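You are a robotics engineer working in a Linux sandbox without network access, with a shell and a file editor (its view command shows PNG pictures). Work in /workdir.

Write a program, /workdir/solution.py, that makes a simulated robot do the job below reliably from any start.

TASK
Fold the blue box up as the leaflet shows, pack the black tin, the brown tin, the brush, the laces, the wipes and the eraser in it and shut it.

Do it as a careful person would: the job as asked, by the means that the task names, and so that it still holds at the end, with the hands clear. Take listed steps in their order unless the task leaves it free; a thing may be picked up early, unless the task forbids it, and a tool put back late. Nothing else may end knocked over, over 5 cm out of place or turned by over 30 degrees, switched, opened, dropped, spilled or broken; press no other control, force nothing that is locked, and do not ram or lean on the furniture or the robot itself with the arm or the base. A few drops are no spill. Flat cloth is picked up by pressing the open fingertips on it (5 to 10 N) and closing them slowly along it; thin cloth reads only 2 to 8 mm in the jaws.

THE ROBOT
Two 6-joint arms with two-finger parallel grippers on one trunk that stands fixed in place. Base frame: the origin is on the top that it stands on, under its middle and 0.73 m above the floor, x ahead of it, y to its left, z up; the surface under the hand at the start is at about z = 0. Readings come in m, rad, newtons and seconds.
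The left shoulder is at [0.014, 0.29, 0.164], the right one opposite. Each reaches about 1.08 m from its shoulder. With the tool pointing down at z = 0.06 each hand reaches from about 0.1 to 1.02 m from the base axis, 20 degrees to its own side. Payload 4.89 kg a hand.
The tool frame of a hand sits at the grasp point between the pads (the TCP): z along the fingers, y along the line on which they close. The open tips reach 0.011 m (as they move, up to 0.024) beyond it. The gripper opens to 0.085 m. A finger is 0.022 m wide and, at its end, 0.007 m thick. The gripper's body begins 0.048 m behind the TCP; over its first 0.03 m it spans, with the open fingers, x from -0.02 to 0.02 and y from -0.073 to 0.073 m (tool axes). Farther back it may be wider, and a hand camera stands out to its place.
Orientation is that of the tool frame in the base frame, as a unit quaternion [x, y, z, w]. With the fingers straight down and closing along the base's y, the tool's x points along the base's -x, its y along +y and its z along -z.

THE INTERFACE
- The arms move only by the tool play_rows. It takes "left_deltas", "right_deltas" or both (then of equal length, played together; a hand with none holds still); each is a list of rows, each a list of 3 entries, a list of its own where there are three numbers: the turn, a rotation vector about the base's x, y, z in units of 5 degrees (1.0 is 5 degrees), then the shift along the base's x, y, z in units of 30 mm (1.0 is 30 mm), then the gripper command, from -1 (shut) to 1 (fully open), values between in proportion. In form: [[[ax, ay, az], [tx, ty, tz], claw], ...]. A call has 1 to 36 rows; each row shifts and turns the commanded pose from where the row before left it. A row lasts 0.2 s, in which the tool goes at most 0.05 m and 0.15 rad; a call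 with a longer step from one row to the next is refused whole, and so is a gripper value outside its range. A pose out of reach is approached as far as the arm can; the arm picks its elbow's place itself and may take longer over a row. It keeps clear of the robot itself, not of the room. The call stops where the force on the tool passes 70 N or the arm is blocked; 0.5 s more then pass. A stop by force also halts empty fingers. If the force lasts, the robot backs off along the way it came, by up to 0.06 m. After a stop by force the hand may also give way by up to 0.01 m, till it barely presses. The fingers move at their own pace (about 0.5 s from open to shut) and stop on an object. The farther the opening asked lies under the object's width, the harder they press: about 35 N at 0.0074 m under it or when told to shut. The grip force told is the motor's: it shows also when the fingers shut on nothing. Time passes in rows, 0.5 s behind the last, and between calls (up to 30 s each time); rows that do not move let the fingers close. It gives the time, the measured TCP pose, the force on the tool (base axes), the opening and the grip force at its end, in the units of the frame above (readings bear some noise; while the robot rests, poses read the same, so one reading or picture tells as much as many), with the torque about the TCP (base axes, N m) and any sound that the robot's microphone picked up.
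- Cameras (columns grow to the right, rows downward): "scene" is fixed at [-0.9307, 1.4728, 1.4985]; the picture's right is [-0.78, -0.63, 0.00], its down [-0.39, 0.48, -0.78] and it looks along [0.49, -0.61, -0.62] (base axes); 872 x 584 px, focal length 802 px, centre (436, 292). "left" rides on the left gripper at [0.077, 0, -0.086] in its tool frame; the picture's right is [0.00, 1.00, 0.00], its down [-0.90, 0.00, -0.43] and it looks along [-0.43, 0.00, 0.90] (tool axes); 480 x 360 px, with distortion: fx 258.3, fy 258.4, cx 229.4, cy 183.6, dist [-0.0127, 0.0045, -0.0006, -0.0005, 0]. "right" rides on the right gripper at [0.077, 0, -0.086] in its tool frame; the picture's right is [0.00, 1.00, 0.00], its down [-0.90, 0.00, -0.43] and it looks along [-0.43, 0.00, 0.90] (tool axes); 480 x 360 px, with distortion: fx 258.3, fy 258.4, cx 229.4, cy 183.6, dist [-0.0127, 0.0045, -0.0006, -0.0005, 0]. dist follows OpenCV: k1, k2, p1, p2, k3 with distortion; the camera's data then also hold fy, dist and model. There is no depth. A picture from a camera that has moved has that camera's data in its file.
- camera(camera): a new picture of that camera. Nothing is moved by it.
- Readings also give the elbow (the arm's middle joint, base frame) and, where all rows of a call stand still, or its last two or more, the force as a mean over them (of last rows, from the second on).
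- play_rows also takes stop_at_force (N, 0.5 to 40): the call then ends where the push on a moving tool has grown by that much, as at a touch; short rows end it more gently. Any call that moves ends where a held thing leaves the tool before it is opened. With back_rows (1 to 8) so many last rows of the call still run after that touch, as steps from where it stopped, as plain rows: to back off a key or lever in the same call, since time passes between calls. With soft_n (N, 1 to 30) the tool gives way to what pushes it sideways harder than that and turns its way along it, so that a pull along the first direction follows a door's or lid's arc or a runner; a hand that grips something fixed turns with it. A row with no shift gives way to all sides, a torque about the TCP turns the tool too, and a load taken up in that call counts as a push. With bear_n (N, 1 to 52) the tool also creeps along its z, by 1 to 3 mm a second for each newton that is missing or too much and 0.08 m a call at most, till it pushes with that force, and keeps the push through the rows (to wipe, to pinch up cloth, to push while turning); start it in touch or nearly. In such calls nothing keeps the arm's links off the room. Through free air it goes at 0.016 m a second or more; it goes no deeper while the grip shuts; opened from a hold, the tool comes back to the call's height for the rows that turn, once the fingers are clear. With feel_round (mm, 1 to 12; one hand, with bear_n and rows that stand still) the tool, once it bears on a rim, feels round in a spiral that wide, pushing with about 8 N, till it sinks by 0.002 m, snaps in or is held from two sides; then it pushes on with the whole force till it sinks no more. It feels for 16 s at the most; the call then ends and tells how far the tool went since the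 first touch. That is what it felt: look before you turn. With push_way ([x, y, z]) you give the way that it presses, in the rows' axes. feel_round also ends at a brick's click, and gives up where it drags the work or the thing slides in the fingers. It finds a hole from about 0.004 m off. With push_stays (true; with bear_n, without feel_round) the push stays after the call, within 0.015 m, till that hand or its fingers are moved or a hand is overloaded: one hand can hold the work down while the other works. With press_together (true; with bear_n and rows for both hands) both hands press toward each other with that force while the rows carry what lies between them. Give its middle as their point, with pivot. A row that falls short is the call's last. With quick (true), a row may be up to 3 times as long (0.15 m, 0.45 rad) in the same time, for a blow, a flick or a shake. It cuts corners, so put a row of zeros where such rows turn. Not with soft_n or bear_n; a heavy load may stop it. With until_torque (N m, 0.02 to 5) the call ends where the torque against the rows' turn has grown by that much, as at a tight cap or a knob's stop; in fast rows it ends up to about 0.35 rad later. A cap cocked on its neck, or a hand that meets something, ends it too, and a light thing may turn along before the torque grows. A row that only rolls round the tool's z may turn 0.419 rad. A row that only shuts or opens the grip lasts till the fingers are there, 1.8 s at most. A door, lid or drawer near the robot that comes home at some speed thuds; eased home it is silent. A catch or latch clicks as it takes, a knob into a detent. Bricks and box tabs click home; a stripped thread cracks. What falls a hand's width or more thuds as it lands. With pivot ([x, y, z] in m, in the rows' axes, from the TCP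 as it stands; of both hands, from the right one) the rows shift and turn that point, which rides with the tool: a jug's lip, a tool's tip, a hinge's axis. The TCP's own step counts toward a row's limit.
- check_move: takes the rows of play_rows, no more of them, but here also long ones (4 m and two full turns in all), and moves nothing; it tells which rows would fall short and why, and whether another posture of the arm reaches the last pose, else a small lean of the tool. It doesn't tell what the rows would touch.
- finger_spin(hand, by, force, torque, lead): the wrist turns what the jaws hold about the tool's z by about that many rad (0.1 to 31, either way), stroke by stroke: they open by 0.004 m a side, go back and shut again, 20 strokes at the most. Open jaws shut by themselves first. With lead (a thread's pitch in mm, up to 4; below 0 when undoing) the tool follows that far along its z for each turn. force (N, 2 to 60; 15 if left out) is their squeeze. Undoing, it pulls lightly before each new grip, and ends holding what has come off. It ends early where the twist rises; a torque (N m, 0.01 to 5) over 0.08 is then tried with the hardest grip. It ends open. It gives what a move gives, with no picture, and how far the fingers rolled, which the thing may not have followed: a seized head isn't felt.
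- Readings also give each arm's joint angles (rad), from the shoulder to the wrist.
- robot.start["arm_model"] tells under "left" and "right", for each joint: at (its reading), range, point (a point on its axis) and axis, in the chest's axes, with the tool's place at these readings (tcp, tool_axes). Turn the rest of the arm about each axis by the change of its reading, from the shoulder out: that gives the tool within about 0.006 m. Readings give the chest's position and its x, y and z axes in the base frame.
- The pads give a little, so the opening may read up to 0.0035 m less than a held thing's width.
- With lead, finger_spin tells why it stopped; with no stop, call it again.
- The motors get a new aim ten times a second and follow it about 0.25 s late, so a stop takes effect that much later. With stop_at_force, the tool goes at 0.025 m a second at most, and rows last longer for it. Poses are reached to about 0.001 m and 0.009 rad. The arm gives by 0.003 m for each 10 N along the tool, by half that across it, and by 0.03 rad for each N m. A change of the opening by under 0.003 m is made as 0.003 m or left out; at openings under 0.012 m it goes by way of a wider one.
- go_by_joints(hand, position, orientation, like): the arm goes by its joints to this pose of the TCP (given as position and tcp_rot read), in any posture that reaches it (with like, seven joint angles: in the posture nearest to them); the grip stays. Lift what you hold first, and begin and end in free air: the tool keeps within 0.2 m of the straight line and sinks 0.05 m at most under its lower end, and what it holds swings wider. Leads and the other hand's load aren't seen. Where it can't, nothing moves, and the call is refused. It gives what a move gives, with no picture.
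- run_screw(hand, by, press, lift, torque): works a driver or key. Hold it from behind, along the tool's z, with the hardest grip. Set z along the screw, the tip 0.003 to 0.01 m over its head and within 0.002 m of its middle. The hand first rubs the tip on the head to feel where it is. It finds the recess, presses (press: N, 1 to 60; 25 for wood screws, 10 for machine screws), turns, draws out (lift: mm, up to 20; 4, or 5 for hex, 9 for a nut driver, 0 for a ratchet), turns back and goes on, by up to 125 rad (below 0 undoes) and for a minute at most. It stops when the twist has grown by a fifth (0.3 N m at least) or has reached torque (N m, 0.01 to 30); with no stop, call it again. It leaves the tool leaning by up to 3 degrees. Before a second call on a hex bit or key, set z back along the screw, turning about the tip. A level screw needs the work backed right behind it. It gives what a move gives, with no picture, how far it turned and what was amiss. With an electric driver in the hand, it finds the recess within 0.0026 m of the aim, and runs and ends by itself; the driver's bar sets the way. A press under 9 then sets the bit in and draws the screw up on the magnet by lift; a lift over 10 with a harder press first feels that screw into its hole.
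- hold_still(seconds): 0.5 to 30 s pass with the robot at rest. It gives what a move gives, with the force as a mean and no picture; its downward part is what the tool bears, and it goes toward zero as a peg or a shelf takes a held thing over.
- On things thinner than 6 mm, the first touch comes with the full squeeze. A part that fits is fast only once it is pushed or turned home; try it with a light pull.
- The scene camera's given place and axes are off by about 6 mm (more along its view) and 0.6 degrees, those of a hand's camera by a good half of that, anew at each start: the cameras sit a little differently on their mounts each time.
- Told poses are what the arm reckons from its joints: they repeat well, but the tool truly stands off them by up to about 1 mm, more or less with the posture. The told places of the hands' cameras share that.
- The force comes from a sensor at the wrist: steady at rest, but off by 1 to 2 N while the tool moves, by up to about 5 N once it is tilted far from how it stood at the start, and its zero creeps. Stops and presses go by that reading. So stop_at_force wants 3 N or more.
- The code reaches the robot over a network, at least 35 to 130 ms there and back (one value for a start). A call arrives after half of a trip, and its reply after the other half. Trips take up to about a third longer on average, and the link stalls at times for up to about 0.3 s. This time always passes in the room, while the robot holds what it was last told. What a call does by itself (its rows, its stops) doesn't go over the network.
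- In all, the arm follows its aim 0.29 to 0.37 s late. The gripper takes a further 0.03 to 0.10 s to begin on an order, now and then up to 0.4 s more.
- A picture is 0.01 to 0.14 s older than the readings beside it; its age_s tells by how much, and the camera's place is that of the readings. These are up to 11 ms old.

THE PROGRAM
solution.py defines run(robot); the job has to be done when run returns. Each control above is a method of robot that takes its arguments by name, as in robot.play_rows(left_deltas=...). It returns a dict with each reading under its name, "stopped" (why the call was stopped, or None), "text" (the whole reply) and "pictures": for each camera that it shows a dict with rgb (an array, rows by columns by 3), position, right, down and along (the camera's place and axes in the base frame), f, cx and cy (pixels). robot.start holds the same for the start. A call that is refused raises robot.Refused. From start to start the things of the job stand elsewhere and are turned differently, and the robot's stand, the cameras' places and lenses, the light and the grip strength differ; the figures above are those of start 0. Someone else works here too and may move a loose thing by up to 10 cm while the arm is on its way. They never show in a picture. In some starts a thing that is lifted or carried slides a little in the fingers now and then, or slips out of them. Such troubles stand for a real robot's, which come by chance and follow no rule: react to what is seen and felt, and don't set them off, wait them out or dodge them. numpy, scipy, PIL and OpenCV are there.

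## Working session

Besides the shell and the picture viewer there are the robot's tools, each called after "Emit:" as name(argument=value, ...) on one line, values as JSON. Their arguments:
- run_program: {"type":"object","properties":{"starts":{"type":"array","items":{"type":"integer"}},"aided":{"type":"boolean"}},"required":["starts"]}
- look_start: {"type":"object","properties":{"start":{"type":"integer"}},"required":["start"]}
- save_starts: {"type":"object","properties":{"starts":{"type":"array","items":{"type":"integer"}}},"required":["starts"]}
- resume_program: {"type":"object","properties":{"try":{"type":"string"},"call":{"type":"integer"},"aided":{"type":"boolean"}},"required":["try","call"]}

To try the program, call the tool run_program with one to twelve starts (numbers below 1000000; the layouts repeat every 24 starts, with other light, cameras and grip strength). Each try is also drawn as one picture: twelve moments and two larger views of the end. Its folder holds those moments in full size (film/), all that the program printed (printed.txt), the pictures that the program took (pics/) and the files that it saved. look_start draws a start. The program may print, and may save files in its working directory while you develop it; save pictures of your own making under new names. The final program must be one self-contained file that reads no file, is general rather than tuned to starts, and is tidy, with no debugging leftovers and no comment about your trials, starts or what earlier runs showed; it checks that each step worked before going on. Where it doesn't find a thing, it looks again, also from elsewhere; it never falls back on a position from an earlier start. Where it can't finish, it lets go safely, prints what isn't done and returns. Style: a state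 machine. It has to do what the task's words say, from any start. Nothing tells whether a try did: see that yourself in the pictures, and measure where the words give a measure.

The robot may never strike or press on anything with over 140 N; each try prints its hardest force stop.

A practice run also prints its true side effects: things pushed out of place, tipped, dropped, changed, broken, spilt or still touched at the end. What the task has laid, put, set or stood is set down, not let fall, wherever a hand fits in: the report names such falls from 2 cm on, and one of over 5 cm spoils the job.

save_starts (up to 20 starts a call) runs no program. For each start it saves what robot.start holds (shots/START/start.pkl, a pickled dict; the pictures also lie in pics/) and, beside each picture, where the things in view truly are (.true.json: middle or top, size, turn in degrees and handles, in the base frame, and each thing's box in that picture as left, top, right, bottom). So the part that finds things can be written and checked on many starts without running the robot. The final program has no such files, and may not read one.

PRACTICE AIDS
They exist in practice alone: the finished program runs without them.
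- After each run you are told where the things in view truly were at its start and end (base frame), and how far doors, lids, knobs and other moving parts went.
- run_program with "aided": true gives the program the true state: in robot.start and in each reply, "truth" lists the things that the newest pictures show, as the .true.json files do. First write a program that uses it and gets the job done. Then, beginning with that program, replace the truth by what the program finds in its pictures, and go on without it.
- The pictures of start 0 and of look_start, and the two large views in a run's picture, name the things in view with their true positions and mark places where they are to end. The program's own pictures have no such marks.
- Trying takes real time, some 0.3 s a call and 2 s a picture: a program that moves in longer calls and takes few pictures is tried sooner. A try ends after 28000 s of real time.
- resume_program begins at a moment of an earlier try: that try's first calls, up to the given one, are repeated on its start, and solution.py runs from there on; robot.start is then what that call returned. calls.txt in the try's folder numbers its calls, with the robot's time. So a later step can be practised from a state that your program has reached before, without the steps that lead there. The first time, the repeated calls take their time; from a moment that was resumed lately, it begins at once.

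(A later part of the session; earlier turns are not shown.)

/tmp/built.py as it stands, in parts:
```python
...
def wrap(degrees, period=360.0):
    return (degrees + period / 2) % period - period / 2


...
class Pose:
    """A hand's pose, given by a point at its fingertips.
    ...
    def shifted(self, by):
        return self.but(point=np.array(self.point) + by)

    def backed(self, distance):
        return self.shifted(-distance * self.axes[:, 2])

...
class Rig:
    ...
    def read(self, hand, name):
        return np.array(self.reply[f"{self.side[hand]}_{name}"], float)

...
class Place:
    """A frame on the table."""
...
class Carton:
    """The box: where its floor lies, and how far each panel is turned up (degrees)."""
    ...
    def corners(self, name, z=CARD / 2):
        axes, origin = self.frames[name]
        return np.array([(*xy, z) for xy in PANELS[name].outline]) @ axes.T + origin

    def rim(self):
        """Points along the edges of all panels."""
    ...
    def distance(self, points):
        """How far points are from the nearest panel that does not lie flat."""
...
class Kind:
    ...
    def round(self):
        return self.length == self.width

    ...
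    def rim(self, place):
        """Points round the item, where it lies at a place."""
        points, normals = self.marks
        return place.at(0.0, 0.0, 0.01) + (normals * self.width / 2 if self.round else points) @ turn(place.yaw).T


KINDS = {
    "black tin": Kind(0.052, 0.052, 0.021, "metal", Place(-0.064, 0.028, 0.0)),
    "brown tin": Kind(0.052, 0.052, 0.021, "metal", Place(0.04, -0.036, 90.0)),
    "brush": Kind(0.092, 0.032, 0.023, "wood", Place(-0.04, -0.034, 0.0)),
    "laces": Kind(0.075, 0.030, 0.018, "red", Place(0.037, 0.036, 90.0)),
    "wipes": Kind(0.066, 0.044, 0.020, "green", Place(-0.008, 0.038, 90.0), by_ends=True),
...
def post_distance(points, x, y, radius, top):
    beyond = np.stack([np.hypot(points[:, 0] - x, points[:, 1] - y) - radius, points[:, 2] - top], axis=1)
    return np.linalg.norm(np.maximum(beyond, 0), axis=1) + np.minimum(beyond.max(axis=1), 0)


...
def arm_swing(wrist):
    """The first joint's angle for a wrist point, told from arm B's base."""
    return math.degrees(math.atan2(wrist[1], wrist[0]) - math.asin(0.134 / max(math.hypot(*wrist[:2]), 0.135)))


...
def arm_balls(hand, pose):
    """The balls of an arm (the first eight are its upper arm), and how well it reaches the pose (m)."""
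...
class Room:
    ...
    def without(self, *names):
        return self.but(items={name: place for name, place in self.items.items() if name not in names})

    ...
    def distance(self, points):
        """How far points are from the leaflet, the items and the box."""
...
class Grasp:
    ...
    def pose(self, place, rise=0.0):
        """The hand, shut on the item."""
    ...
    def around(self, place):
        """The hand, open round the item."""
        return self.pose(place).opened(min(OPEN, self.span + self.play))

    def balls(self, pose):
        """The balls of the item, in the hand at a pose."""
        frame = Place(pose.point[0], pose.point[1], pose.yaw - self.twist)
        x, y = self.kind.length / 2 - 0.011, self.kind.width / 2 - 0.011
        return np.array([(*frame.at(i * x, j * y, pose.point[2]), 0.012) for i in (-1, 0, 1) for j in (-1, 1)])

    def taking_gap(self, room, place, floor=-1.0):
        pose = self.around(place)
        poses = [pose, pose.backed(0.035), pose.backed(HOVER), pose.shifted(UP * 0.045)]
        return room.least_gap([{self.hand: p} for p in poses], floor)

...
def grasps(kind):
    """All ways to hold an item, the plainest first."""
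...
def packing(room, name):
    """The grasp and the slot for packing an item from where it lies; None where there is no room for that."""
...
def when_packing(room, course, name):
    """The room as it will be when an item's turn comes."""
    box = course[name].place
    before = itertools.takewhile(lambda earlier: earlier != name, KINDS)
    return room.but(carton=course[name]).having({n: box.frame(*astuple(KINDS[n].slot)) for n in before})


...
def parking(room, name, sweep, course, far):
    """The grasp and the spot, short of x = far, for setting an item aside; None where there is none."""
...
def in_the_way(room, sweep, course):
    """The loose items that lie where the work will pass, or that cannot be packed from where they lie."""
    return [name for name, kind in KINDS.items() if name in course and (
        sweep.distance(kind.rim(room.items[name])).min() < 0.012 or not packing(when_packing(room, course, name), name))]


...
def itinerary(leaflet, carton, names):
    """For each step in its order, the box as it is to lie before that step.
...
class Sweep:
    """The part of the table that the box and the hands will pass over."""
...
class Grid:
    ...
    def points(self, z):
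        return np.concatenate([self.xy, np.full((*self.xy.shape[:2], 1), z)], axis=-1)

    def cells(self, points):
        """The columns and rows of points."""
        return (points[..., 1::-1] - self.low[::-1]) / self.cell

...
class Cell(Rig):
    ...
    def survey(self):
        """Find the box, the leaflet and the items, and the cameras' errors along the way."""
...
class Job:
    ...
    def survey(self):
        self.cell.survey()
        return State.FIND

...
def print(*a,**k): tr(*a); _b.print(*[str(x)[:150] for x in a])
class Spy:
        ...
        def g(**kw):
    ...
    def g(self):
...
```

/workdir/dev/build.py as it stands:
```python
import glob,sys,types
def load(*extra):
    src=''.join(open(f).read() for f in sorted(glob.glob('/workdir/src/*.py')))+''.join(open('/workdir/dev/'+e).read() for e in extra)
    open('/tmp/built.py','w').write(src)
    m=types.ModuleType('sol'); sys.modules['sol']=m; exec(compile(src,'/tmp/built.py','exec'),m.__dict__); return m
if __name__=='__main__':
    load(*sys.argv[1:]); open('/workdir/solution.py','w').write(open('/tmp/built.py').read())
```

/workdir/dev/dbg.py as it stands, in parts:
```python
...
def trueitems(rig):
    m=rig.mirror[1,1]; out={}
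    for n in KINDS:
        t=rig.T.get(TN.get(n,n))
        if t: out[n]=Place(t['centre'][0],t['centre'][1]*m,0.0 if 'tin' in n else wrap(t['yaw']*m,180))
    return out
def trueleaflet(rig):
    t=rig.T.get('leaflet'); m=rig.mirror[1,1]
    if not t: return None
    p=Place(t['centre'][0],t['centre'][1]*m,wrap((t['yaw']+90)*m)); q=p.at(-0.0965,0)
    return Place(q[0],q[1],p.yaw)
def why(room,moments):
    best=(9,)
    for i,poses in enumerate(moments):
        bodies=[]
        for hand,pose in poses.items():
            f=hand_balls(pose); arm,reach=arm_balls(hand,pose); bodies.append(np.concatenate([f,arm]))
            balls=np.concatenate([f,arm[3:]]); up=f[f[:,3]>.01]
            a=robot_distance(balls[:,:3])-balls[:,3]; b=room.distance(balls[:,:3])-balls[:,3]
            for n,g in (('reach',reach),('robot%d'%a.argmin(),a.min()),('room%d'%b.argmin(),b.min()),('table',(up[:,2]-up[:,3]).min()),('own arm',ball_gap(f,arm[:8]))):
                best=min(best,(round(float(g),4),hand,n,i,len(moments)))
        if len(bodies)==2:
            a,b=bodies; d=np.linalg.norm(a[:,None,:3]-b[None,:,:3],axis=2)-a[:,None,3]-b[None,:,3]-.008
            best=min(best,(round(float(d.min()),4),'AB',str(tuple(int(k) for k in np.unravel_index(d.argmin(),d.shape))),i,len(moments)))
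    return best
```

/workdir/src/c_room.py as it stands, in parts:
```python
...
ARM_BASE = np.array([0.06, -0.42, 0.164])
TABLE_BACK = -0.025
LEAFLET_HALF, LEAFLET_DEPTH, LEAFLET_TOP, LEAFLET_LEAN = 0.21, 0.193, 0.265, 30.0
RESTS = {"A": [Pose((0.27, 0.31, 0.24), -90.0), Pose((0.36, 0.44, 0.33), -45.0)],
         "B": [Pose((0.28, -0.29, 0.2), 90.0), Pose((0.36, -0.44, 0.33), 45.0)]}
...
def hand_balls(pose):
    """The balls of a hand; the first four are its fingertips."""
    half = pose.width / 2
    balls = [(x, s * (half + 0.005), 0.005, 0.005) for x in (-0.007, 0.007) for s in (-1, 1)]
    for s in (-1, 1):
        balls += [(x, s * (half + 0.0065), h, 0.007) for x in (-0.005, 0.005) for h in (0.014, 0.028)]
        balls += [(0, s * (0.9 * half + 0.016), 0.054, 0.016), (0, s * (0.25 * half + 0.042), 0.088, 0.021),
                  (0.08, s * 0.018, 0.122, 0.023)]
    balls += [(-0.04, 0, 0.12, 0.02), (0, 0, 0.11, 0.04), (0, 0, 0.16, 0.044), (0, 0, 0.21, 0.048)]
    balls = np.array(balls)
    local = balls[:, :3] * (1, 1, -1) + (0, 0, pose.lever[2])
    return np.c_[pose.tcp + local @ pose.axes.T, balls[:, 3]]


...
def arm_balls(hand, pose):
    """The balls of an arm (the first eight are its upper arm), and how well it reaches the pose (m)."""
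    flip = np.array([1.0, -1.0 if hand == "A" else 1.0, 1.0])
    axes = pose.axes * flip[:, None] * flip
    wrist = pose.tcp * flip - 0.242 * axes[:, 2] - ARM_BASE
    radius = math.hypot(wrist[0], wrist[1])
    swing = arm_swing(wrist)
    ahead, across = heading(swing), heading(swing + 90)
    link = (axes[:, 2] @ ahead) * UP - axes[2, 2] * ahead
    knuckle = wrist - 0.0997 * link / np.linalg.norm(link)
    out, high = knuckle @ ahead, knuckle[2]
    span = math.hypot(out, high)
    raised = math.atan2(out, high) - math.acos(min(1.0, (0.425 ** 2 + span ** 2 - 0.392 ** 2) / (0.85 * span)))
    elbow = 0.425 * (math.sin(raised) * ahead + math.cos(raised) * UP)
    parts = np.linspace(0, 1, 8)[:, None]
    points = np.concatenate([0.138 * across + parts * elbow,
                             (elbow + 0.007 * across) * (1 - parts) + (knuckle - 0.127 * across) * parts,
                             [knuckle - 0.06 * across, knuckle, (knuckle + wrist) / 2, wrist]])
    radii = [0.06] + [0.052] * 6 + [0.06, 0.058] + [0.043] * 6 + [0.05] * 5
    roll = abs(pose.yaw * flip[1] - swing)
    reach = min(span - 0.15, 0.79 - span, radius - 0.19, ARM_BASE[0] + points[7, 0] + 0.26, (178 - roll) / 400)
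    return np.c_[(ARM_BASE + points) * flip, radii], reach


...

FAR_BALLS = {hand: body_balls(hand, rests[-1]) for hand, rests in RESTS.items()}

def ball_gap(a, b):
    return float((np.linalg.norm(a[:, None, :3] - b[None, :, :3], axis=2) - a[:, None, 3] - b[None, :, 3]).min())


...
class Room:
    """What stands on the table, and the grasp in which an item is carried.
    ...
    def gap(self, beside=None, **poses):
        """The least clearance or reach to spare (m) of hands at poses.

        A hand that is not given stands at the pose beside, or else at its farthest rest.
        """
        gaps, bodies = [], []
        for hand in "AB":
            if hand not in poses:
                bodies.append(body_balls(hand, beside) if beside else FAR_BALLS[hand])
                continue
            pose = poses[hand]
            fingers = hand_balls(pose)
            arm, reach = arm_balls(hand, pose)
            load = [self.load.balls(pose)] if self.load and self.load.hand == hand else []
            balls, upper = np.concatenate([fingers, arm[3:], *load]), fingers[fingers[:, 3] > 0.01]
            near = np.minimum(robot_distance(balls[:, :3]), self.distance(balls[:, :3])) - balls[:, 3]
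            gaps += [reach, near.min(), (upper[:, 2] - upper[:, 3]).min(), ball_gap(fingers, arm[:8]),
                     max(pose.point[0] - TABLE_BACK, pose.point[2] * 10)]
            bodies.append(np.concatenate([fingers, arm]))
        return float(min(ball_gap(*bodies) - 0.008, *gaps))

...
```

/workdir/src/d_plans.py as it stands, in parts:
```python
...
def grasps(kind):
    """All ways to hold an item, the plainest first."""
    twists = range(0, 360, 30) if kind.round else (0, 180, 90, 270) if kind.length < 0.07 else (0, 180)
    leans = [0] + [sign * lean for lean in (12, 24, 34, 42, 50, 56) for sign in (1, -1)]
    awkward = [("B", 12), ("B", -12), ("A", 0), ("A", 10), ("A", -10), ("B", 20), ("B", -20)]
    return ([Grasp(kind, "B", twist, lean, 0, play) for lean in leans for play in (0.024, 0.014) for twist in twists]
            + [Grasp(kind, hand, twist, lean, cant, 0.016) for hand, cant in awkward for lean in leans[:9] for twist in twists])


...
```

```bash
cd /workdir && tail -n +10 runs/069_start1/trace.txt | sed -E 's/A\*[^B]*B\*?\(/B(/' | cut -c1-200; cat /tmp/t9.py; cat /tmp/t5.py /tmp/t6.py
```

```text
   349 ease 6 B(190 -44 51.0 y8 l0 w30) d(-0.2 1.3 5.0) F(-5 3 15) w30.7 IW:94 RFE:90 FW:90 
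   350 ease  B(190 -44 51.0 y8 l0 w30) d(-0.1 0.6 2.8) F(-2 2 8) w30.3 IW:97 
   351 ease 6 B(190 -44 44.0 y8 l0 w30) d(-0.1 1.6 5.4) F(-3 4 16) w31.4 IW:103 WT:11 
   352 ease  B(190 -44 44.0 y8 l0 w30) d(0.0 0.9 3.5) F(-1 3 11) w30.7 IW:107 
   353 ease 5 B(190 -44 38.0 y8 l0 w30) d(-0.1 2.1 4.7) F(-2 5 15) w31.8 IW:112 WT:14 
   354 ease  B(190 -44 38.0 y8 l0 w30) d(0.1 1.4 3.3) F(-1 4 12) w31.4 IW:115 
   355 ease 6 B(190 -44 32.0 y8 l0 w30) d(-0.1 1.7 4.8) F(-2 5 14) w32.6 IW:118 WT:20 
   356 ease  B(190 -44 32.0 y8 l0 w30) d(0.2 0.4 1.6) F(0 2 5) w29.6 IW:120 
   357 ease 3 B(193 -72 30.0 y8 l0 w26) d(0.1 0.9 1.9) F(-1 3 8) w27.4 IW:122 
   358 ease 4 B(193 -72 28.0 y8 l0 w22) d(0.1 1.6 1.7) F(-1 6 6) w24.1 IW:126 WT:22 
   359 ease 4 B(193 -72 26.0 y8 l0 w18) d(-0.2 2.1 1.9) F(-1 7 6) w21.1 WT:28 FW:90 
   360 ease 4 B(193 -72 24.0 y8 l0 w14) d(-0.2 2.3 1.6) F(-0 9 5) w17.0 IW:124 WT:38 
   361 ease 4 B(193 -69 20.5 y8 l0 w7) d(0.2 -0.4 2.5) F(1 -1 11) w10.7 IW:122 WT:54 
   362 lift_off 3 A(195 67 100.0 y-82 l14 w30) d(-0.6 1.0 -17.4) F(0 0 -0) w30.0 IW:121 WT:57 
      ! right joints allow a turn about the tool's z of: [3.665, -2.269] / stops so far: 1, the hardest at 70 N / stopped in row 3 (right hand): the held thing left the tool; the commanded pose is now
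   363 lift_off 1 A(195 67 100.0 y-82 l14 w30) d(-0.0 0.5 0.0) F(0 0 -0) w30.0 RS:88 
   364 lock_fron 17 A(286 -50 100.0 y-172 l20 w0) d(1.0 -0.7 0.4) F(-1 1 -0) w0.0 LS:88 WT:59 
   365 press 2 A(286 -50 66.0 y-172 l20 w0) d(1.0 0.2 0.4) F(0 -0 1) w0.0 IW:120 
   366 press 15 A(284 -50 41.0 y-172 l20 w0) d(3.2 -1.4 18.4) F(-3 5 47) w0.0 IW:100 RS:89 LS:89 WT:81 click, click
   367 press  A*(284 -50 41.0 y-172 l20 w0) d(3.3 -1.5 18.2) F(-3 5 47) w0.0 IW:98 WT:83 
   368 press 3 A(286 -50 66.0 y-172 l20 w0) d(-1.0 0.2 0.1) F(0 1 1) w0.0 
   369 press 2 A(286 -47 66.0 y-172 l20 w0) d(-0.6 -0.5 -0.3) F(0 0 0) w0.0 
   370 press 16 A(283 -48 38.0 y-172 l20 w0) d(2.7 0.6 14.5) F(-1 9 39) w0.0 IW:92 WT:88 box 204 19 3 
   371 press  A*(283 -48 38.0 y-172 l20 w0) d(2.9 0.2 14.0) F(-1 7 39) w0.0 IW:88 WT:93 FW:90 
   372 press 3 A(286 -47 66.0 y-172 l20 w0) d(-0.5 0.4 0.0) F(0 1 0) w0.0 box 202 20 2 
   373 lift_off 1 A(286 -47 100.0 y-172 l20 w0) d(-0.1 0.1 0.4) F(1 1 0) w0.0 
   374 let_go 3 B(193 -69 23.0 y8 l0 w30) d(0.4 -0.1 -0.2) F(0 1 0) w30.0 WT:91 
   375 let_go 2 B(193 -70 100.0 y8 l0 w30) d(0.4 -0.1 0.5) F(-0 1 -0) w30.0 
   377 travel 16 B(280 -290 200.0 y90 l0 w30) d(0.1 -0.2 -0.2) F(0 2 0) w30.0 
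   379 travel 20 A(192 88 208.4 y-82 l10 w0) d(-0.8 1.2 0.8) F(1 0 -1) w0.0 
   382 travel 9 A(270 310 240.0 y-90 l0 w0) d(0.3 0.0 -0.3) F(1 -0 -0) w0.0 
   384 travel 12 B(198 40 208.4 y98 l10 w0) d(0.6 -0.9 -0.1) F(0 1 0) w0.0 
    look 202,18,7.4 share 0.79 err(0.2 -1.0 0.4) | 173.0 0 FW:89.5 IW:87.9 LBE:84.7 LFE:89.6 LS:89.5 RBE:87.5 RFE:89.6 RS:89.5 WT:91.3
import sys,pickle,re,collections; sys.path.insert(0,'/workdir/dev')
import build,numpy as np
from scipy.optimize import minimize
S=build.load('dbg.py')
D=pickle.load(open('/workdir/runs/064_start9/reach.pkl','rb'))
B=[];SH=[];Y=[];G=[];R6=[]
for pt,yaw,lean,w,n,t in D:
    p=S.Pose(pt,yaw,lean,w); f=S.hand_balls(p); a,reach=S.arm_balls('B',p)
    sw=S.arm_swing(p.tcp-.242*p.axes[:,2]-S.ARM_BASE)
    if 'joint' in t.split(';')[0]: R6.append((round(abs(yaw-sw)),round(np.linalg.norm(lean)),t[t.index('row'):][:9])); continue
    b=np.concatenate([f,a[16:]])
    if (np.min([S.post_distance(b[:,:3],0,0,.05,.045),S.post_distance(b[:,:3],0,0,.018,2.),S.block_distance(b[:,:3],(-.13,-.027,.09),(.07,.027,.112))],axis=0)-b[:,3]).min()<.04: continue
    B.append(b); SH.append((a[0,:3]-S.ARM_BASE)/.138); Y.append('short by' in t); G.append(S.Room().gap(B=p))
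print(sorted(R6)[:14])
B=np.array(B);SH=np.array(SH);Y=np.array(Y);G=np.array(G); r=B[0,:,3]; cam=r==.023; wr=np.arange(len(r))>=len(r)-4
def gap(q):
    d0,d1,R,k,c,w,Rb=q; P=B[...,:3]-S.ARM_BASE; t=np.clip((P*SH[:,None]).sum(-1),d0,d1)
    g1=np.linalg.norm(P-t[...,None]*SH[:,None],axis=-1)-R-k*r+c*cam-w*wr
    g2=np.hypot(np.hypot(P[...,0],P[...,1]),np.maximum(P[...,2],0))-Rb-k*r
    return np.minimum(g1,g2).min(1)
def loss(q): return np.log1p(np.exp(np.clip(gap(q)*np.where(Y,1,-1)/.002,-30,30))).clip(0,4).sum()
best=None
for i in range(6):
    o=minimize(loss,np.array([0.05,.138,.085,1.3,.01,0,.075])+np.random.default_rng(i).normal(size=7)*[.03,.01,.004,.1,.005,.005,.004],method='Powell',options=dict(maxfev=2500))
    if best is None or o.fun<best.fun: best=o
print(best.x.round(4),best.fun); g=gap(best.x)
for lo in np.arange(-.012,.016,.003): s=(g>=lo)&(g<lo+.003); print('%.3f'%lo,s.sum(),Y[s].sum(),end=' | ')
print('\n>',(g>.018).sum(),Y[g>.018].sum(),'<',(g<-.012).sum(),Y[g<-.012].sum())
for q in ([0,.138,.08,1.3,0.015,0,.07],[0,.138,.075,1.5,0.015,0,.065]): print(loss(np.array(q)))
import sys,time,pickle; sys.path.insert(0,'/workdir/dev')
import build,data,numpy as np,cv2
S=build.load('dbg.py'); ims=[]; keep=pickle.load(open('/workdir/dev/courses.pkl','rb'))
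for s in eval(sys.argv[1]):
    r=data.R(data.survey(s)[1]); l=S.trueleaflet(r); c=S.Carton(S.truebox(r)); t=time.time()
    co=S.itinerary(l,c,S.STEPS); o=[]; last=c.place
    keep[s]={n:(k.place.x,k.place.y,k.place.yaw,k.angles) for n,k in co.items()}
    for n,k in co.items():
        if k.place!=last: o.append('>%.0f,%.0f,%.0f'%(k.place.x*1e3,k.place.y*1e3,k.place.yaw)); last=k.place
        w,g=S.STEPS[n].choice(S.Room(l),k); i=S.STEPS[n].variants.index(w)
        if (i or g<.01) and n not in S.KINDS: o.append('%s#%d%s'%(''.join(x[0] for x in n.split()),i,'(g%d)'%(g*1e3) if g<.01 else ''))
    print(s,*o,'%.0fs'%(time.time()-t),flush=True)
pickle.dump(keep,open('/workdir/dev/courses.pkl','wb'))
import sys,time,pickle; sys.path.insert(0,'/workdir/dev')
import build,data,numpy as np,cv2
S=build.load('dbg.py'); ims=[]; keep=pickle.load(open('/workdir/dev/courses.pkl','rb'))
for s in eval(sys.argv[1]):
    r=data.R(data.survey(s)[1]); l=S.trueleaflet(r); c=S.Carton(S.truebox(r)); t=time.time()
    co={n:S.Carton(S.Place(*v[:3]),v[3]) for n,v in keep[s].items()}; sw=S.Sweep(l,c,co)
    room=S.Room(l,c,S.trueitems(r)); first=room
    far=max([c.rim()[:,0].max()]+[p.x+.015 for p in room.items.values()]+[.45*(l.x>.2)])
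    log=[]
    while True:
        names=S.in_the_way(room,sw,co)
        for n in names:
            p=S.parking(room,n,sw,co,far)
            if p: break
        else: break
        room=room.having({n:p[1]}); log.append('%s:%s%d/%d/%d'%(n,p[0].hand,p[0].twist,p[0].lean,p[0].cant))
        if len(log)>9: break
    pk=[S.packing(S.when_packing(room,co,n),n) for n in S.KINDS]
    print(s,'far %.2f'%far,*log,'| STUCK %s'%names if names else '','| pack',[p and p[0].lean for p in pk],'%.0fs'%(time.time()-t),flush=True)
    k=2; im=cv2.resize(np.uint8(np.clip(sw.map*4000,0,120)+90),None,fx=k,fy=k); im=cv2.cvtColor(im,cv2.COLOR_GRAY2BGR)
    px=lambda P:np.int32(sw.grid.cells(P)*k)
    for n in S.PANELS: cv2.polylines(im,[px(c.corners(n))],1,(255,0,0))
    for rm,col in((first,(0,0,255)),(room,(0,120,0))):
        for n,p in rm.items.items(): cv2.polylines(im,[px(S.KINDS[n].rim(p))],1,col)
    cv2.line(im,*[tuple(px(l.at(0,y)).tolist()) for y in(-.21,.21)],(255,255,255)); cv2.circle(im,tuple(px(S.ARM_BASE).tolist()),15*k,(0,0,0))
    im=im[30*k:140*k,20*k:170*k]; cv2.putText(im,str(s),(4,16),0,.6,(0,0,0),2); ims.append(im)
while len(ims)%4: ims.append(ims[0]*0)
cv2.imwrite('/tmp/a.png',np.vstack([np.hstack(ims[i:i+4]) for i in range(0,len(ims),4)]))
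```

```bash
cd /workdir && time python /tmp/t9.py; cat dev/x4.py; cat dev/data.py dev/fake.py dev/build.py
```

```text
[(152, 24, 'row 4, 5,'), (156, 24, 'row 3, 4 '), (158, 24, 'row 3, 4,'), (159, 0, 'row 4, 5,'), (159, 45, 'row 3, 4 '), (161, 34, 'row 3, 4,'), (162, 34, 'row 4, 5 '), (162, 34, 'row 4, 5,'), (163, 0, 'row 3, 4,'), (163, 24, 'row 4, 5 '), (167, 12, 'row 4, 5 '), (168, 24, 'row 3, 4,'), (168, 24, 'row 4, 5 '), (169, 24, 'row 3, 4,')]
[ 2.6139  0.1307  0.085   1.3204  0.0194 -0.0003  0.0854] 60.99197198951647
-0.012 26 26 | -0.009 21 21 | -0.006 23 22 | -0.003 26 14 | -0.000 24 10 | 0.003 24 2 | 0.006 23 1 | 0.009 24 2 | 0.012 20 0 | 0.015 20 0 | 
> 284 0 < 59 58
113.36248943498484
84.64527070442777
def run(robot):
    import time
    c=Rig(robot); rng=np.random.default_rng(int(abs(robot.start['right_position'][0])*1e4)); out=[]
    c.go(A=c.aim['A'].at_height(.38),B=c.aim['B'].at_height(.38)); c.go(A=Pose((.3,.4,.38),-45.),B=Pose((.33,-.3,.38),45.,width=.05),rest=1); c.sync('A','B'); room=Room()
    while len(out)<700:
        r,a=rng.uniform(.1,.42),rng.uniform(-50,125); z=rng.choice([.012,.012,.04,.09,.14]); lean=rng.choice([0,12,24,34,45])*heading(rng.uniform(0,360))
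        p=unwound('B',Pose((.06+arc(r,a)[0],-.42+arc(r,a)[1],z),rng.uniform(0,360),lean,float(rng.choice([0,.05,.075]))))
        g=room.gap(B=p)
        if not -.012<g<.03 or p.point[0]<-.02: continue
        up=p.but(point=(.06+arc(.36,min(a,60))[0],-.42+arc(.36,min(a,60))[1],.2))
        st=c.steps({'B':[up,p.shifted(.5*(np.array(up.point)-p.point)),p]},.3,90.)
        try: t=robot.check_move(**c.rows(st))['text']
        except robot.Refused as e: t='REFUSED '+str(e)
        out.append((tuple(p.point),p.yaw,tuple(p.lean),p.width,len(st),t))
    pickle.dump(out,open('reach.pkl','wb'))
import glob,pickle,numpy as np
def survey(s):
    f=[f for f in glob.glob('/workdir/runs/05[234]_start%d/survey.pkl'%s)][0]
    return pickle.load(open(f,'rb'))
class R:
    def __init__(s,T):
        s.T=T; s.mirror=np.diag([1,-1. if T['blue box']['centre'][1]<0 else 1,1])
def views(S,s,mounts=None):
    """rebuild the survey's views (poses of the other hand are tracked roughly)"""
    from scipy.spatial.transform import Rotation
    out,T=survey(s); r=R(T); m=r.mirror
    mounts=mounts or {h:np.zeros(6) for h in 'AB'}
    def pose(o,hand):
        ax=m@Rotation.from_quat(o['rot']).as_matrix()@m; back=-ax[:,2]; lv=np.hypot(*back[:2])
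        lean=np.array([back[0],back[1],0])*np.degrees(np.arctan2(lv,back[2]))/max(lv,1e-9)
        fl=S.Pose((0,0,0),0,lean).axes.T@ax
        p=S.Pose((0,0,0),-np.degrees(np.arctan2(fl[1,0],fl[0,0])),lean,min(.085,o['width']))
        return p.but(point=m@o['pos']+ax@p.lever)
    hand=lambda o:'A' if (o['side']=='left')==(m[1,1]>0) else 'B'
    aim={hand(o):pose(o,hand(o)) for o in out[:2]}; vs=[]
    for i,o in enumerate(out):
        h=hand(o); aim[h]=pose(o,h)
        if i==6: aim['A']=S.Pose((.33,.42,.32),-45)
        v=S.View(o['pic'],m,h,mounts[h],S.robot_balls(aim,h)); v.tag={'first tin':'black tin','second tin':'brown tin'}.get(o['tag'],o['tag']); vs.append(v)
    return vs,r,mounts
import numpy as np
from scipy.spatial.transform import Rotation as R
class Fake:
    """kinematic stand-in"""
    class Refused(Exception): pass
    def __init__(s,T):
        s.T=T; s.p={'left':np.array([.5,.15,.3]),'right':np.array([.49,-.27,.3])}; s.r={k:R.from_quat([0,1,0,0]) for k in s.p}; s.w={k:.085 for k in s.p}; s.yaw={k:0. for k in s.p}; s.n=0; s.calls=0
        s.start=s.rep()
    def rep(s):
        d=dict(stopped=None,text='',truth=s.T,heard='')
        for k in s.p:
            d.update({k+'_position':s.p[k].copy(),k+'_tcp_rot':s.r[k].as_quat(),k+'_grip_width':s.w[k],k+'_contact_force':np.zeros(3),k+'_joint angles':[0,0,0,0,0,0,s.yaw[k]*(1 if k=='left' else -1)]})
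        return d
    def play_rows(s,left_deltas=None,right_deltas=None,**kw):
        s.calls+=1; s.n+=len(left_deltas or right_deltas)
        for k,rows in(('left',left_deltas),('right',right_deltas)):
            for a,t,c in rows or []:
                assert np.linalg.norm(a)*5<=8.594 and np.linalg.norm(t)*.03<=.05,(a,t)
                s.p[k]=s.p[k]+np.array(t)*.03; s.r[k]=R.from_rotvec(np.array(a)*5,degrees=True)*s.r[k]; s.w[k]=(c+1)/2*.085; s.yaw[k]+=np.radians(a[2]*5)*(-1 if k=='left' else 1)*(-1 if k=='left' else 1)*(1)
        return s.rep()
    def check_move(s,**k): return dict(text='every row is in reach')
    def hold_still(s,seconds): return s.rep()
    def camera(s,camera): return dict(pictures={camera:{}},truth=s.T)
import glob,sys,types
def load(*extra):
    src=''.join(open(f).read() for f in sorted(glob.glob('/workdir/src/*.py')))+''.join(open('/workdir/dev/'+e).read() for e in extra)
    open('/tmp/built.py','w').write(src)
    m=types.ModuleType('sol'); sys.modules['sol']=m; exec(compile(src,'/tmp/built.py','exec'),m.__dict__); return m
if __name__=='__main__':
    load(*sys.argv[1:]); open('/workdir/solution.py','w').write(open('/tmp/built.py').read())
real	0m6.113s
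user	0m6.183s
sys	0m0.064s
```

```bash
cd /workdir && python - <<'EOF'
p='src/c_room.py'; s=open(p).read()
s=s.replace('''FAR_BALLS = {''','''def own_gap(balls, shoulder):
    """How far a hand's and its wrist's balls stay off the room that the robot keeps free round their arm's base."""
    base = ARM_BASE * (1, -np.sign(shoulder[1]), 1)
    spare = 0.085 + 1.32 * balls[:, 3]
    return min((np.linalg.norm(balls[:, :3] - shoulder, axis=1) - spare + 0.02 * (balls[:, 3] == CAMERA_BALL)).min(),
               (post_distance(balls[:, :3], base[0], base[1], 0.0, base[2]) - spare).min())


FAR_BALLS = {''')
s=s.replace("(0.08, s * 0.018, 0.122, 0.023)]","(0.08, s * 0.018, 0.122, CAMERA_BALL)]")
s=s.replace("TABLE_BACK = -0.025\n","TABLE_BACK = -0.025\nCAMERA_BALL = 0.023\n")
s=s.replace("points = np.concatenate([0.138 * across + parts * elbow,","points = np.concatenate([0.131 * across + parts * (elbow + 0.007 * across),")
s=s.replace('''            gaps += [reach, near.min(), (upper[:, 2] - upper[:, 3]).min(), ball_gap(fingers, arm[:8]),
                     max(pose.point[0] - TABLE_BACK, pose.point[2] * 10)]
''','''            gaps += [reach, near.min(), (upper[:, 2] - upper[:, 3]).min(), ball_gap(fingers, arm[:8]),
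                     own_gap(np.concatenate([fingers, arm[16:]]), arm[0, :3]),
                     max(pose.point[0] - TABLE_BACK, pose.point[2] * 10)]
''')
open(p,'w').write(s)
p='dev/dbg.py'; s=open(p).read()
s=s.replace("('own arm',ball_gap(f,arm[:8]))):","('own arm',ball_gap(f,arm[:8])),('guard',own_gap(np.concatenate([f,arm[16:]]),arm[0,:3]))):")
open(p,'w').write(s)
EOF
cat > /tmp/t10.py <<'EOF'
import sys,pickle,re,collections; sys.path.insert(0,'/workdir/dev')
import build,numpy as np
S=build.load('dbg.py')
D=pickle.load(open('/workdir/runs/064_start9/reach.pkl','rb'))
R=[]
for pt,yaw,lean,w,n,t in D:
    p=S.Pose(pt,yaw,lean,w)
    if 'joint' in t.split(';')[0]: continue
    y='short by' in t; g=S.Room().gap(B=p); wy=S.why(S.Room(),[{'B':p}])
    R.append((g,y,wy[2]))
    if y and g>.003: print('miss',np.round(pt,3),round(yaw),np.round(lean),w,wy,t[:200])
G=np.array([r[0] for r in R]);Y=np.array([r[1] for r in R])
for lo in np.arange(-.012,.02,.003): s=(G>=lo)&(G<lo+.003); print('%.3f'%lo,s.sum(),Y[s].sum(),end=' | ')
print(collections.Counter(r[2].rstrip('0123456789') for r in R if r[0]<0 and not r[1]))
EOF
python /tmp/t10.py
```

```text
miss [ 0.033 -0.221  0.012] -55 [-23.  39.   0.] 0.075 (0.0179, 'B', 'table', 0, 1) right hand would fall short: row 4 (row 4: the arm would meet the robot's body; short by 0.118 m and 0.0 rad; another posture of the arm reaches the last pose)
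miss [ 0.439 -0.26   0.012] 19 [-45.   4.   0.] 0.0 (0.0039, 'B', 'guard', 0, 1) right hand would fall short: row 2, 3 (row 2: the arm would meet the robot's body; short by 0.043 m and 0.0 rad; another posture of the arm reaches the last pose)
miss [ 0.036 -0.052  0.14 ] 155 [-31. -32.   0.] 0.05 (0.0209, 'B', 'robot8', 0, 1) right hand would fall short: row 3, 4 (row 3: the arm would meet the robot's body; short by 0.081 m and 0.0 rad; another posture of the arm reaches the last pose)
miss [ 0.067 -0.153  0.012] 187 [-26.  22.   0.] 0.0 (0.0038, 'B', 'robot38', 0, 1) right hand would fall short: row 4 (row 4: the arm would meet the robot's body; short by 0.085 m and 0.0 rad; no clear posture reaches the last pose from here; it does with the tool turned by [0.244, 
miss [ 0.014 -0.077  0.14 ] -56 [-23.  -8.   0.] 0.05 (0.0232, 'B', 'robot17', 0, 1) right hand would fall short: row 4 (row 4: the arm would meet the robot's body; short by 0.053 m and 0.0 rad; another posture of the arm reaches the last pose)
miss [ 0.162 -0.399  0.14 ] -69 [29. 18.  0.] 0.0 (0.0097, 'B', 'guard', 0, 1) right hand would fall short: row 4 (row 4: the arm would meet the robot's body; short by 0.01 m and 0.0 rad; no clear posture reaches the last pose from here)
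miss [-0.001 -0.235  0.09 ] -18 [-31. -15.   0.] 0.075 (0.0063, 'B', 'guard', 0, 1) right hand would fall short: row 4 (row 4: the arm would meet the robot's body; short by 0.137 m and 0.0 rad; another posture of the arm reaches the last pose)
miss [ 0.008 -0.284  0.04 ] 21 [-23.   5.   0.] 0.05 (0.0032, 'B', 'guard', 0, 1) right hand would fall short: row 3 (row 3: the arm would meet the robot's body; short by 0.006 m and 0.0 rad; no clear posture reaches the last pose from here; it does with the tool turned by [-0.227,
miss [ 0.014 -0.165  0.14 ] -25 [-20.  27.   0.] 0.0 (0.019, 'B', 'robot38', 0, 1) right hand would fall short: row 4 (row 4: the arm would meet the robot's body; short by 0.069 m and 0.0 rad; no clear posture reaches the last pose from here; it does with the tool turned by [0.122, 
miss [ 0.006 -0.158  0.012] -31 [-40.  20.   0.] 0.05 (0.0179, 'B', 'table', 0, 1) right hand would fall short: row 3, 4 (row 3: the arm would meet the robot's body; short by 0.067 m and 0.0 rad; another posture of the arm reaches the last pose)
miss [ 0.149 -0.482  0.14 ] -102 [23. -8.  0.] 0.0 (0.0121, 'B', 'guard', 0, 1) right hand would fall short: row 4 (row 4: the arm would meet the robot's body; short by 0.008 m and 0.0 rad; no clear posture reaches the last pose from here; it does with the tool turned by [-0.244,
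-0.012 34 29 | -0.009 24 21 | -0.006 32 23 | -0.003 38 15 | -0.000 45 10 | 0.003 37 3 | 0.006 53 1 | 0.009 44 1 | 0.012 39 1 | 0.015 58 2 | 0.018 48 2 | Counter({'guard': 14, 'reach': 11, 'robot': 10, 'table': 6})
```

```bash
cd /workdir && cat >> /tmp/t10.py <<'EOF'
print()
L=[]
for pt,yaw,lean,w,n,t in D:
    p=S.Pose(pt,yaw,lean,w)
    if 'joint' in t.split(';')[0] or S.Room().gap(B=p)<.003: continue
    a=S.arm_balls('B',p)[0]; wr=a[-1]
    if wr[0]<0.02: L.append((round(S.arm_swing(wr[:3]-S.ARM_BASE)),np.round(wr[:3],3).tolist(),np.round(a[7,:3],3).tolist(),'short by' in t))
for l in sorted(L): print(l)
EOF
python /tmp/t10.py | tail -n +14
```

```text
(64, [0.017, -0.203, 0.333], [-0.183, -0.603, 0.491], False)
(68, [0.015, -0.173, 0.333], [-0.137, -0.538, 0.547], False)
(70, [0.018, -0.147, 0.246], [-0.103, -0.464, 0.578], False)
(71, [0.006, -0.161, 0.272], [-0.099, -0.461, 0.579], False)
(72, [0.01, -0.138, 0.308], [-0.11, -0.498, 0.57], False)
(72, [0.011, -0.137, 0.275], [-0.1, -0.467, 0.578], False)
(72, [0.015, -0.128, 0.2], [-0.082, -0.411, 0.587], False)
(73, [0.005, -0.145, 0.198], [-0.076, -0.391, 0.589], False)
(76, [0.004, -0.083, 0.36], [-0.105, -0.513, 0.569], False)
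(77, [0.001, -0.082, 0.275], [-0.079, -0.408, 0.589], False)
(77, [0.002, -0.089, 0.226], [-0.08, -0.411, 0.588], False)
(78, [-0.009, -0.106, 0.306], [-0.094, -0.476, 0.58], False)
(79, [-0.022, -0.145, 0.263], [-0.082, -0.426, 0.588], False)
(79, [-0.022, -0.143, 0.252], [-0.094, -0.487, 0.578], False)
(81, [-0.039, -0.186, 0.31], [-0.1, -0.547, 0.562], False)
(82, [-0.045, -0.2, 0.252], [-0.102, -0.584, 0.547], False)
(82, [-0.039, -0.174, 0.232], [-0.088, -0.476, 0.582], False)
(85, [-0.045, -0.056, 0.232], [-0.075, -0.376, 0.588], True)
(87, [-0.058, -0.065, 0.193], [-0.075, -0.356, 0.585], True)
(87, [-0.056, -0.077, 0.258], [-0.077, -0.392, 0.588], False)
(88, [-0.066, -0.127, 0.198], [-0.078, -0.421, 0.589], False)
(90, [-0.074, -0.046, 0.36], [-0.078, -0.483, 0.584], True)
(91, [-0.077, -0.262, 0.36], [-0.072, -0.745, 0.44], False)
(91, [-0.077, -0.253, 0.36], [-0.073, -0.736, 0.45], False)
(92, [-0.086, -0.113, 0.38], [-0.073, -0.546, 0.571], True)
(95, [-0.093, -0.185, 0.326], [-0.071, -0.506, 0.582], True)
(95, [-0.086, -0.288, 0.383], [-0.049, -0.771, 0.418], False)
(96, [-0.106, -0.134, 0.246], [-0.074, -0.463, 0.588], False)
(98, [-0.097, -0.261, 0.28], [-0.043, -0.685, 0.509], True)
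(99, [-0.119, -0.163, 0.221], [-0.069, -0.483, 0.587], False)
(100, [-0.124, -0.138, 0.198], [-0.081, -0.415, 0.588], False)
(101, [-0.127, -0.171, 0.232], [-0.09, -0.376, 0.583], False)
(103, [-0.16, -0.074, 0.198], [-0.095, -0.366, 0.58], True)
(108, [-0.167, -0.16, 0.193], [-0.109, -0.346, 0.571], False)
(108, [-0.145, -0.218, 0.225], [-0.063, -0.488, 0.588], False)
(111, [-0.131, -0.298, 0.303], [0.02, -0.699, 0.511], True)
```

```bash
cd /workdir && python - <<'EOF'
p='src/c_room.py'; s=open(p).read()
s=s.replace("ARM_BASE[0] + points[7, 0] + 0.26, (178 - roll) / 400)","ARM_BASE[0] + points[7, 0] + 0.26, (178 - roll) / 400,\n                (86 - swing) / 400)")
open(p,'w').write(s)
p='src/d_plans.py'; s=open(p).read()
s=s.replace('''    awkward = [("B", 12), ("B", -12), ("A", 0), ("A", 10), ("A", -10), ("B", 20), ("B", -20)]
''','''    awkward = []
''')
open(p,'w').write(s)
EOF
(python /tmp/t5.py "range(24)" > /tmp/t5.out; cat /tmp/t5.out; python /tmp/t6.py "range(12)" > /tmp/t6a.out & python /tmp/t6.py "range(12,24)" > /tmp/t6b.out; wait; cat /tmp/t6a.out /tmp/t6b.out)
```

```text
0 fs#249 >200,135,10 >200,15,8 nbe#1 nfe#1 iw#17 >200,-60,15 fw#1 >220,-90,0 f#28 l#1 21s
1 fs#1 >200,15,8 nbe#1 nfe#1 iw#17 >200,-60,15 fw#1 >220,-90,0 f#28 l#1 7s
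2 iw#29 >140,130,5 fs#31 >200,135,10 >200,15,8 nbe#1 nfe#1 >200,-60,15 fw#1 >220,-90,0 f#28 l#1 26s
3 fs#17 >200,135,10 >200,15,8 nbe#1 nfe#1 iw#17 >200,-60,15 fw#1 >220,-90,0 f#28 l#1 26s
4 fs#25 >200,135,10 >200,15,8 nbe#1 nfe#1 iw#17 >200,-60,15 fw#1 >220,-90,0 f#28 l#1 17s
5 fs#17 >200,135,10 >200,15,8 nbe#1 nfe#1 iw#17 >200,-60,15 fw#1 >220,-90,0 f#28 l#1 12s
6 fs#55(g8) >200,135,10 >200,15,8 nbe#1 nfe#1 iw#17 >200,-60,15 fw#1 >220,-90,0 f#28 l#1 19s
7 fs#53 >200,135,10 >200,15,8 nbe#1 nfe#1 iw#17 >200,-60,15 fw#1 >220,-90,0 f#28 l#1 28s
8 fs#1 >200,135,10 >200,15,8 nbe#1 nfe#1 iw#17 >200,-60,15 fw#1 >220,-90,0 f#28 l#1 32s
9 fs#241 >200,135,10 >200,15,8 nbe#1 nfe#1 iw#17 >200,-60,15 fw#1 >220,-90,0 f#28 l#1 26s
10 iw#45 >175,160,9 fs#1 >200,135,10 >200,15,8 nbe#1 nfe#1 >200,-60,15 fw#1 >220,-90,0 f#28 l#1 24s
11 fs#1 >200,15,8 nbe#1 nfe#1 iw#17 >200,-60,15 fw#1 >220,-90,0 f#28 l#1 14s
12 fs#25 ns#12 >200,15,8 nbe#1 nfe#1 iw#17 >200,-60,15 fw#1 >220,-90,0 f#28 l#1 14s
13 fs#17 >200,135,10 >200,15,8 nbe#1 nfe#1 iw#17 >200,-60,15 fw#1 >220,-90,0 f#28 l#1 20s
14 fs#249 >200,135,10 >200,15,8 nbe#1 nfe#1 iw#17 >200,-60,15 fw#1 >220,-90,0 f#28 l#1 26s
15 iw#61 >140,130,5 fs#1 >200,135,10 >200,15,8 nbe#1 nfe#1 >200,-60,15 fw#1 >220,-90,0 f#28 l#1 25s
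16 fs#9 >200,135,10 >200,15,8 nbe#1 nfe#1 iw#17 >200,-60,15 fw#1 >220,-90,0 f#28 l#1 20s
17 >200,135,10 >200,15,8 nbe#1 nfe#1 iw#17 >200,-60,15 fw#1 >220,-90,0 f#28 l#1 13s
18 ns#5 >200,15,8 nbe#1 nfe#1 iw#17 >200,-60,15 fw#1 >220,-90,0 f#28 l#1 13s
19 iw#545(g2) >160,130,9 fs#1 >200,135,10 >200,15,8 nbe#1 nfe#1 >200,-60,15 fw#1 >220,-90,0 f#28 l#1 25s
20 iw#61 >175,160,9 fs#1 >200,135,10 >200,15,8 nbe#1 nfe#1 >200,-60,15 fw#1 >220,-90,0 f#28 l#1 45s
21 fs#17 >200,135,10 >200,15,8 nbe#1 nfe#1 iw#17 >200,-60,15 fw#1 >220,-90,0 f#28 l#1 22s
22 fs#241 >200,135,10 >200,15,8 nbe#1 nfe#1 iw#17 >200,-60,15 fw#1 >220,-90,0 f#28 l#1 20s
23 fs#249 >200,135,10 >200,15,8 nbe#1 nfe#1 iw#17 >200,-60,15 fw#1 >220,-90,0 f#28 l#1 18s
Still running in the background as job /tmp/bash_jobs.1000/b87e3ae930c4 (pid 8221).
```

```bash
sleep 200; cat /tmp/t6a.out /tmp/t6b.out
```

```text
0 far 0.45 black tin:B30/0/0 brown tin:B30/12/0 laces:B0/0/0 wipes:B0/24/0 eraser:B0/0/0  | pack [0, 0, 0, 0, 0, 0] 16s
1 far 0.42 black tin:B0/0/0 wipes:B0/0/0  | pack [0, 12, 12, 0, 0, 0] 5s
2 far 0.45 black tin:B0/0/0 brush:B0/0/0 laces:B180/0/0 wipes:B0/0/0 eraser:B0/12/0  | pack [0, 12, 0, 0, 0, 12] 7s
3 far 0.45 black tin:B0/0/0 brush:B0/0/0 laces:B180/12/0 wipes:B0/0/0 eraser:B0/0/0  | pack [0, 12, 0, 0, 0, 0] 10s
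4 far 0.45 black tin:B0/0/0 brown tin:B0/0/0 brush:B0/12/0 wipes:B0/0/0 eraser:B0/0/0  | pack [0, 0, 0, 12, 0, 0] 9s
5 far 0.45 black tin:B0/0/0 brown tin:B0/0/0 brush:B0/0/0 wipes:B180/-24/0  | pack [0, 0, 0, 24, 12, 0] 5s
6 far 0.45 black tin:B0/0/0 laces:B0/0/0 wipes:B0/0/0 eraser:B0/0/0 | STUCK ['brush'] | pack [0, 12, None, 0, 0, 0] 6s
7 far 0.45 black tin:B60/0/0 brown tin:B0/0/0 wipes:B0/0/0 laces:B0/12/0  | pack [0, 0, 0, 12, 0, 12] 9s
8 far 0.45 black tin:B0/0/0 brown tin:B30/0/0 brush:B180/-24/0 laces:B0/12/0 wipes:B270/12/0 eraser:B0/34/0  | pack [0, 0, 0, 12, 12, 0] 6s
9 far 0.45 brush:B0/0/0 laces:B0/0/0 wipes:B0/0/0 eraser:B0/0/0  | pack [-12, 0, 0, 0, 0, 0] 6s
10 far 0.45 black tin:B180/-12/0 brown tin:B0/0/0 brush:B0/0/0 laces:B0/12/0 wipes:B90/12/0  | pack [0, 0, 0, 12, 12, 0] 6s
11 far 0.45 brown tin:B0/0/0 brush:B0/0/0 laces:B0/0/0 eraser:B0/0/0  | pack [0, 0, 0, 0, 24, 0] 7s
12 far 0.45 brown tin:B0/0/0 brush:B0/0/0 laces:B180/24/0 wipes:B0/0/0 eraser:B0/0/0  | pack [12, 0, 0, 0, 0, 0] 11s
13 far 0.45 black tin:B0/0/0 brown tin:B0/0/0 brush:B0/0/0 laces:B180/24/0 wipes:B0/0/0  | pack [0, 0, 0, 12, 0, 0] 8s
14 far 0.45 black tin:B0/0/0 brown tin:B0/0/0 brush:B0/0/0 wipes:B90/12/0  | pack [0, 0, 0, 0, 0, 24] 6s
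15 far 0.45 black tin:B0/0/0 laces:B0/0/0 wipes:B0/0/0 eraser:B270/12/0 | STUCK ['brush'] | pack [0, 12, None, 0, 0, 12] 6s
16 far 0.45 brown tin:B0/0/0 laces:B0/12/0 wipes:B0/0/0 eraser:B0/0/0  | pack [0, 0, 12, 0, 0, 0] 12s
17 far 0.45 brown tin:B0/34/0 brush:B0/12/0 laces:B180/-34/0 wipes:B0/0/0  | pack [0, 0, 0, 0, 0, 0] 4s
18 far 0.45 brown tin:B0/0/0 wipes:B0/12/0 | STUCK ['brush'] | pack [0, 0, None, -24, 0, 0] 3s
19 far 0.45 black tin:B0/0/0 brown tin:B0/0/0 brush:B0/0/0 laces:B180/50/0 wipes:B90/34/0 eraser:B0/0/0  | pack [0, 0, 0, 12, 12, 0] 6s
20 far 0.45 black tin:B90/0/0 brown tin:B0/0/0 brush:B0/0/0 wipes:B0/0/0 laces:B0/12/0 eraser:B0/0/0  | pack [0, 0, 0, 12, 0, 0] 6s
21 far 0.32 black tin:B0/0/0 brush:B0/12/0 wipes:B90/42/0  | pack [0, 0, 12, 24, 12, 24] 5s
22 far 0.45 brown tin:B30/0/0 laces:B0/12/0 wipes:B0/0/0  | pack [24, 0, 0, 0, 0, 0] 6s
23 far 0.47 black tin:B0/0/0 brush:B0/0/0 laces:B0/0/0 eraser:B0/0/0  | pack [0, 12, 0, 0, 0, 0] 6s
```

```bash
cd /workdir && cat > /tmp/t11.py <<'EOF'
import sys,time,pickle; sys.path.insert(0,'/workdir/dev')
import build,data,numpy as np,cv2
S=build.load('dbg.py')
for s in (6,15,18,19,17,8):
    r=data.R(data.survey(s)[1]); T=S.trueitems(r); l=S.trueleaflet(r)
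    print(s,'leaflet',np.round(S.astuple(l),3))
    for n,p in T.items():
        d=np.array([p.x,p.y])-S.ARM_BASE[:2]; az=np.degrees(np.arctan2(d[1],d[0]))
        room=S.Room(l,None,T).without(n)
        gs=[(g.taking_gap(room,p),g) for g in S.grasps(S.KINDS[n])]; g,G=max(gs,key=lambda x:x[0])
        if g<.012: print('  ',n,np.round(S.astuple(p),3),'r %.3f az %.0f axis-az %.0f'%(np.hypot(*d),az,S.wrap(p.yaw-az,180)),'best %.4f'%g,G.twist,G.lean,S.why(room,[{'B':G.around(p)},{'B':G.around(p).backed(.075)},{'B':G.around(p).shifted(S.UP*.045)}]))
EOF
python /tmp/t11.py; ls shots/6/pics shots/6
```

```text
6 leaflet [0.338 0.265 5.   ]
   brush [  0.126  -0.299 -20.   ] r 0.138 az 61 axis-az -81 best -0.0208 0 56 (-0.0208, 'B', 'guard', 2, 3)
15 leaflet [0.371 0.27  0.   ]
   brush [  0.026  -0.238 -39.   ] r 0.185 az 101 axis-az 40 best -0.0076 180 12 (-0.0076, 'B', 'guard', 0, 3)
18 leaflet [ 0.503 -0.022  7.   ]
   brush [  0.068  -0.26  -14.   ] r 0.160 az 87 axis-az 79 best -0.0351 180 34 (-0.0351, 'B', 'reach', 1, 3)
19 leaflet [ 0.398  0.221 -5.   ]
17 leaflet [0.464 0.09  6.   ]
8 leaflet [ 0.428  0.171 11.   ]
shots/6:
pics
start.pkl

shots/6/pics:
000_left.json
000_left.png
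000_left.true.json
000_right.json
000_right.png
000_right.true.json
000_scene.json
000_scene.png
000_scene.true.json
```

```bash
cd /workdir && cat > /tmp/t7b.py <<'EOF'
import sys,time,pickle; sys.path.insert(0,'/workdir/dev')
import build,data,numpy as np,cv2
S=build.load('dbg.py')
d=pickle.load(open('/workdir/runs/%s/saved.pkl'%sys.argv[1],'rb'))[int(sys.argv[2])]
room=S.Room(d['leaflet'] and S.Place(*d['leaflet']),S.Carton(S.Place(*d['carton'][0]),d['carton'][1]),{n:S.Place(*p) for n,p in d['items'].items()})
print(room,d['far'])
co=S.itinerary(room.leaflet,room.carton,d['left']); sw=S.Sweep(room.leaflet,room.carton,co)
for n,p in room.items.items(): print(n,'sweep %.3f'%sw.distance(S.KINDS[n].rim(p)).min(),bool(S.packing(S.when_packing(room,co,n),n)))
for n in S.in_the_way(room,sw,co): print(n,S.parking(room,n,sw,co,d['far']))
k=4; im=cv2.resize(np.uint8(np.clip(sw.map*4000,0,120)+90),None,fx=k,fy=k); im=cv2.cvtColor(im,cv2.COLOR_GRAY2BGR)
px=lambda P:np.int32(sw.grid.cells(P)*k)
for n in S.PANELS: cv2.polylines(im,[px(room.carton.corners(n))],1,(255,0,0))
for n,p in room.items.items(): cv2.polylines(im,[px(S.KINDS[n].rim(p))],1,(0,0,255))
cv2.circle(im,tuple(px(S.ARM_BASE).tolist()),15*k,(0,0,0)); cv2.line(im,*[tuple(px(np.array([d['far'],y,0])).tolist()) for y in(-.7,.7)],(255,255,255))
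cv2.imwrite('/tmp/a.png',im[20*k:140*k,20*k:220*k])
EOF
python /tmp/t7b.py 062_start1 423
```

```text
Room(leaflet=Place(x=np.float64(-0.09799999999999975), y=np.float64(0.07500000000000046), yaw=187), carton=Carton(place=Place(x=0.19934381275885735, y=0.013188623368274185, yaw=7.523182284552744), angles={'far side': np.float64(79.73671249936669), 'near side': np.float64(77.2538612099479), 'far back ear': 87, 'far front ear': 87, 'near back ear': 87, 'near front ear': 87, 'wall top': 5, 'inner wall': 21, 'front wall': 50}), items={'laces': Place(x=np.float64(0.0189000000000001), y=np.float64(-0.12760000000000854), yaw=np.float64(-80.10000000000001)), 'eraser': Place(x=np.float64(0.38110000000000094), y=np.float64(-0.14010000000000822), yaw=np.float64(49.800000000000004)), 'brush': Place(x=np.float64(0.21630000000000077), y=np.float64(-0.11790000000000819), yaw=np.float64(7.65)), 'black tin': Place(x=np.float64(0.3642000000000009), y=np.float64(-0.4049000000000167), yaw=np.float64(0.0)), 'brown tin': Place(x=np.float64(0.19050000000000075), y=np.float64(-0.24620000000002015), yaw=np.float64(0.0)), 'wipes': Place(x=np.float64(0.3651000000000009), y=np.float64(-0.49550000000001465), yaw=np.float64(0.0))}, load=None) 0.41520153666792176
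laces sweep 0.042 True
eraser sweep 0.030 True
brush sweep 0.000 False
black tin sweep 0.209 True
brown tin sweep 0.035 False
wipes sweep 0.298 True
brown tin None
brush None
```

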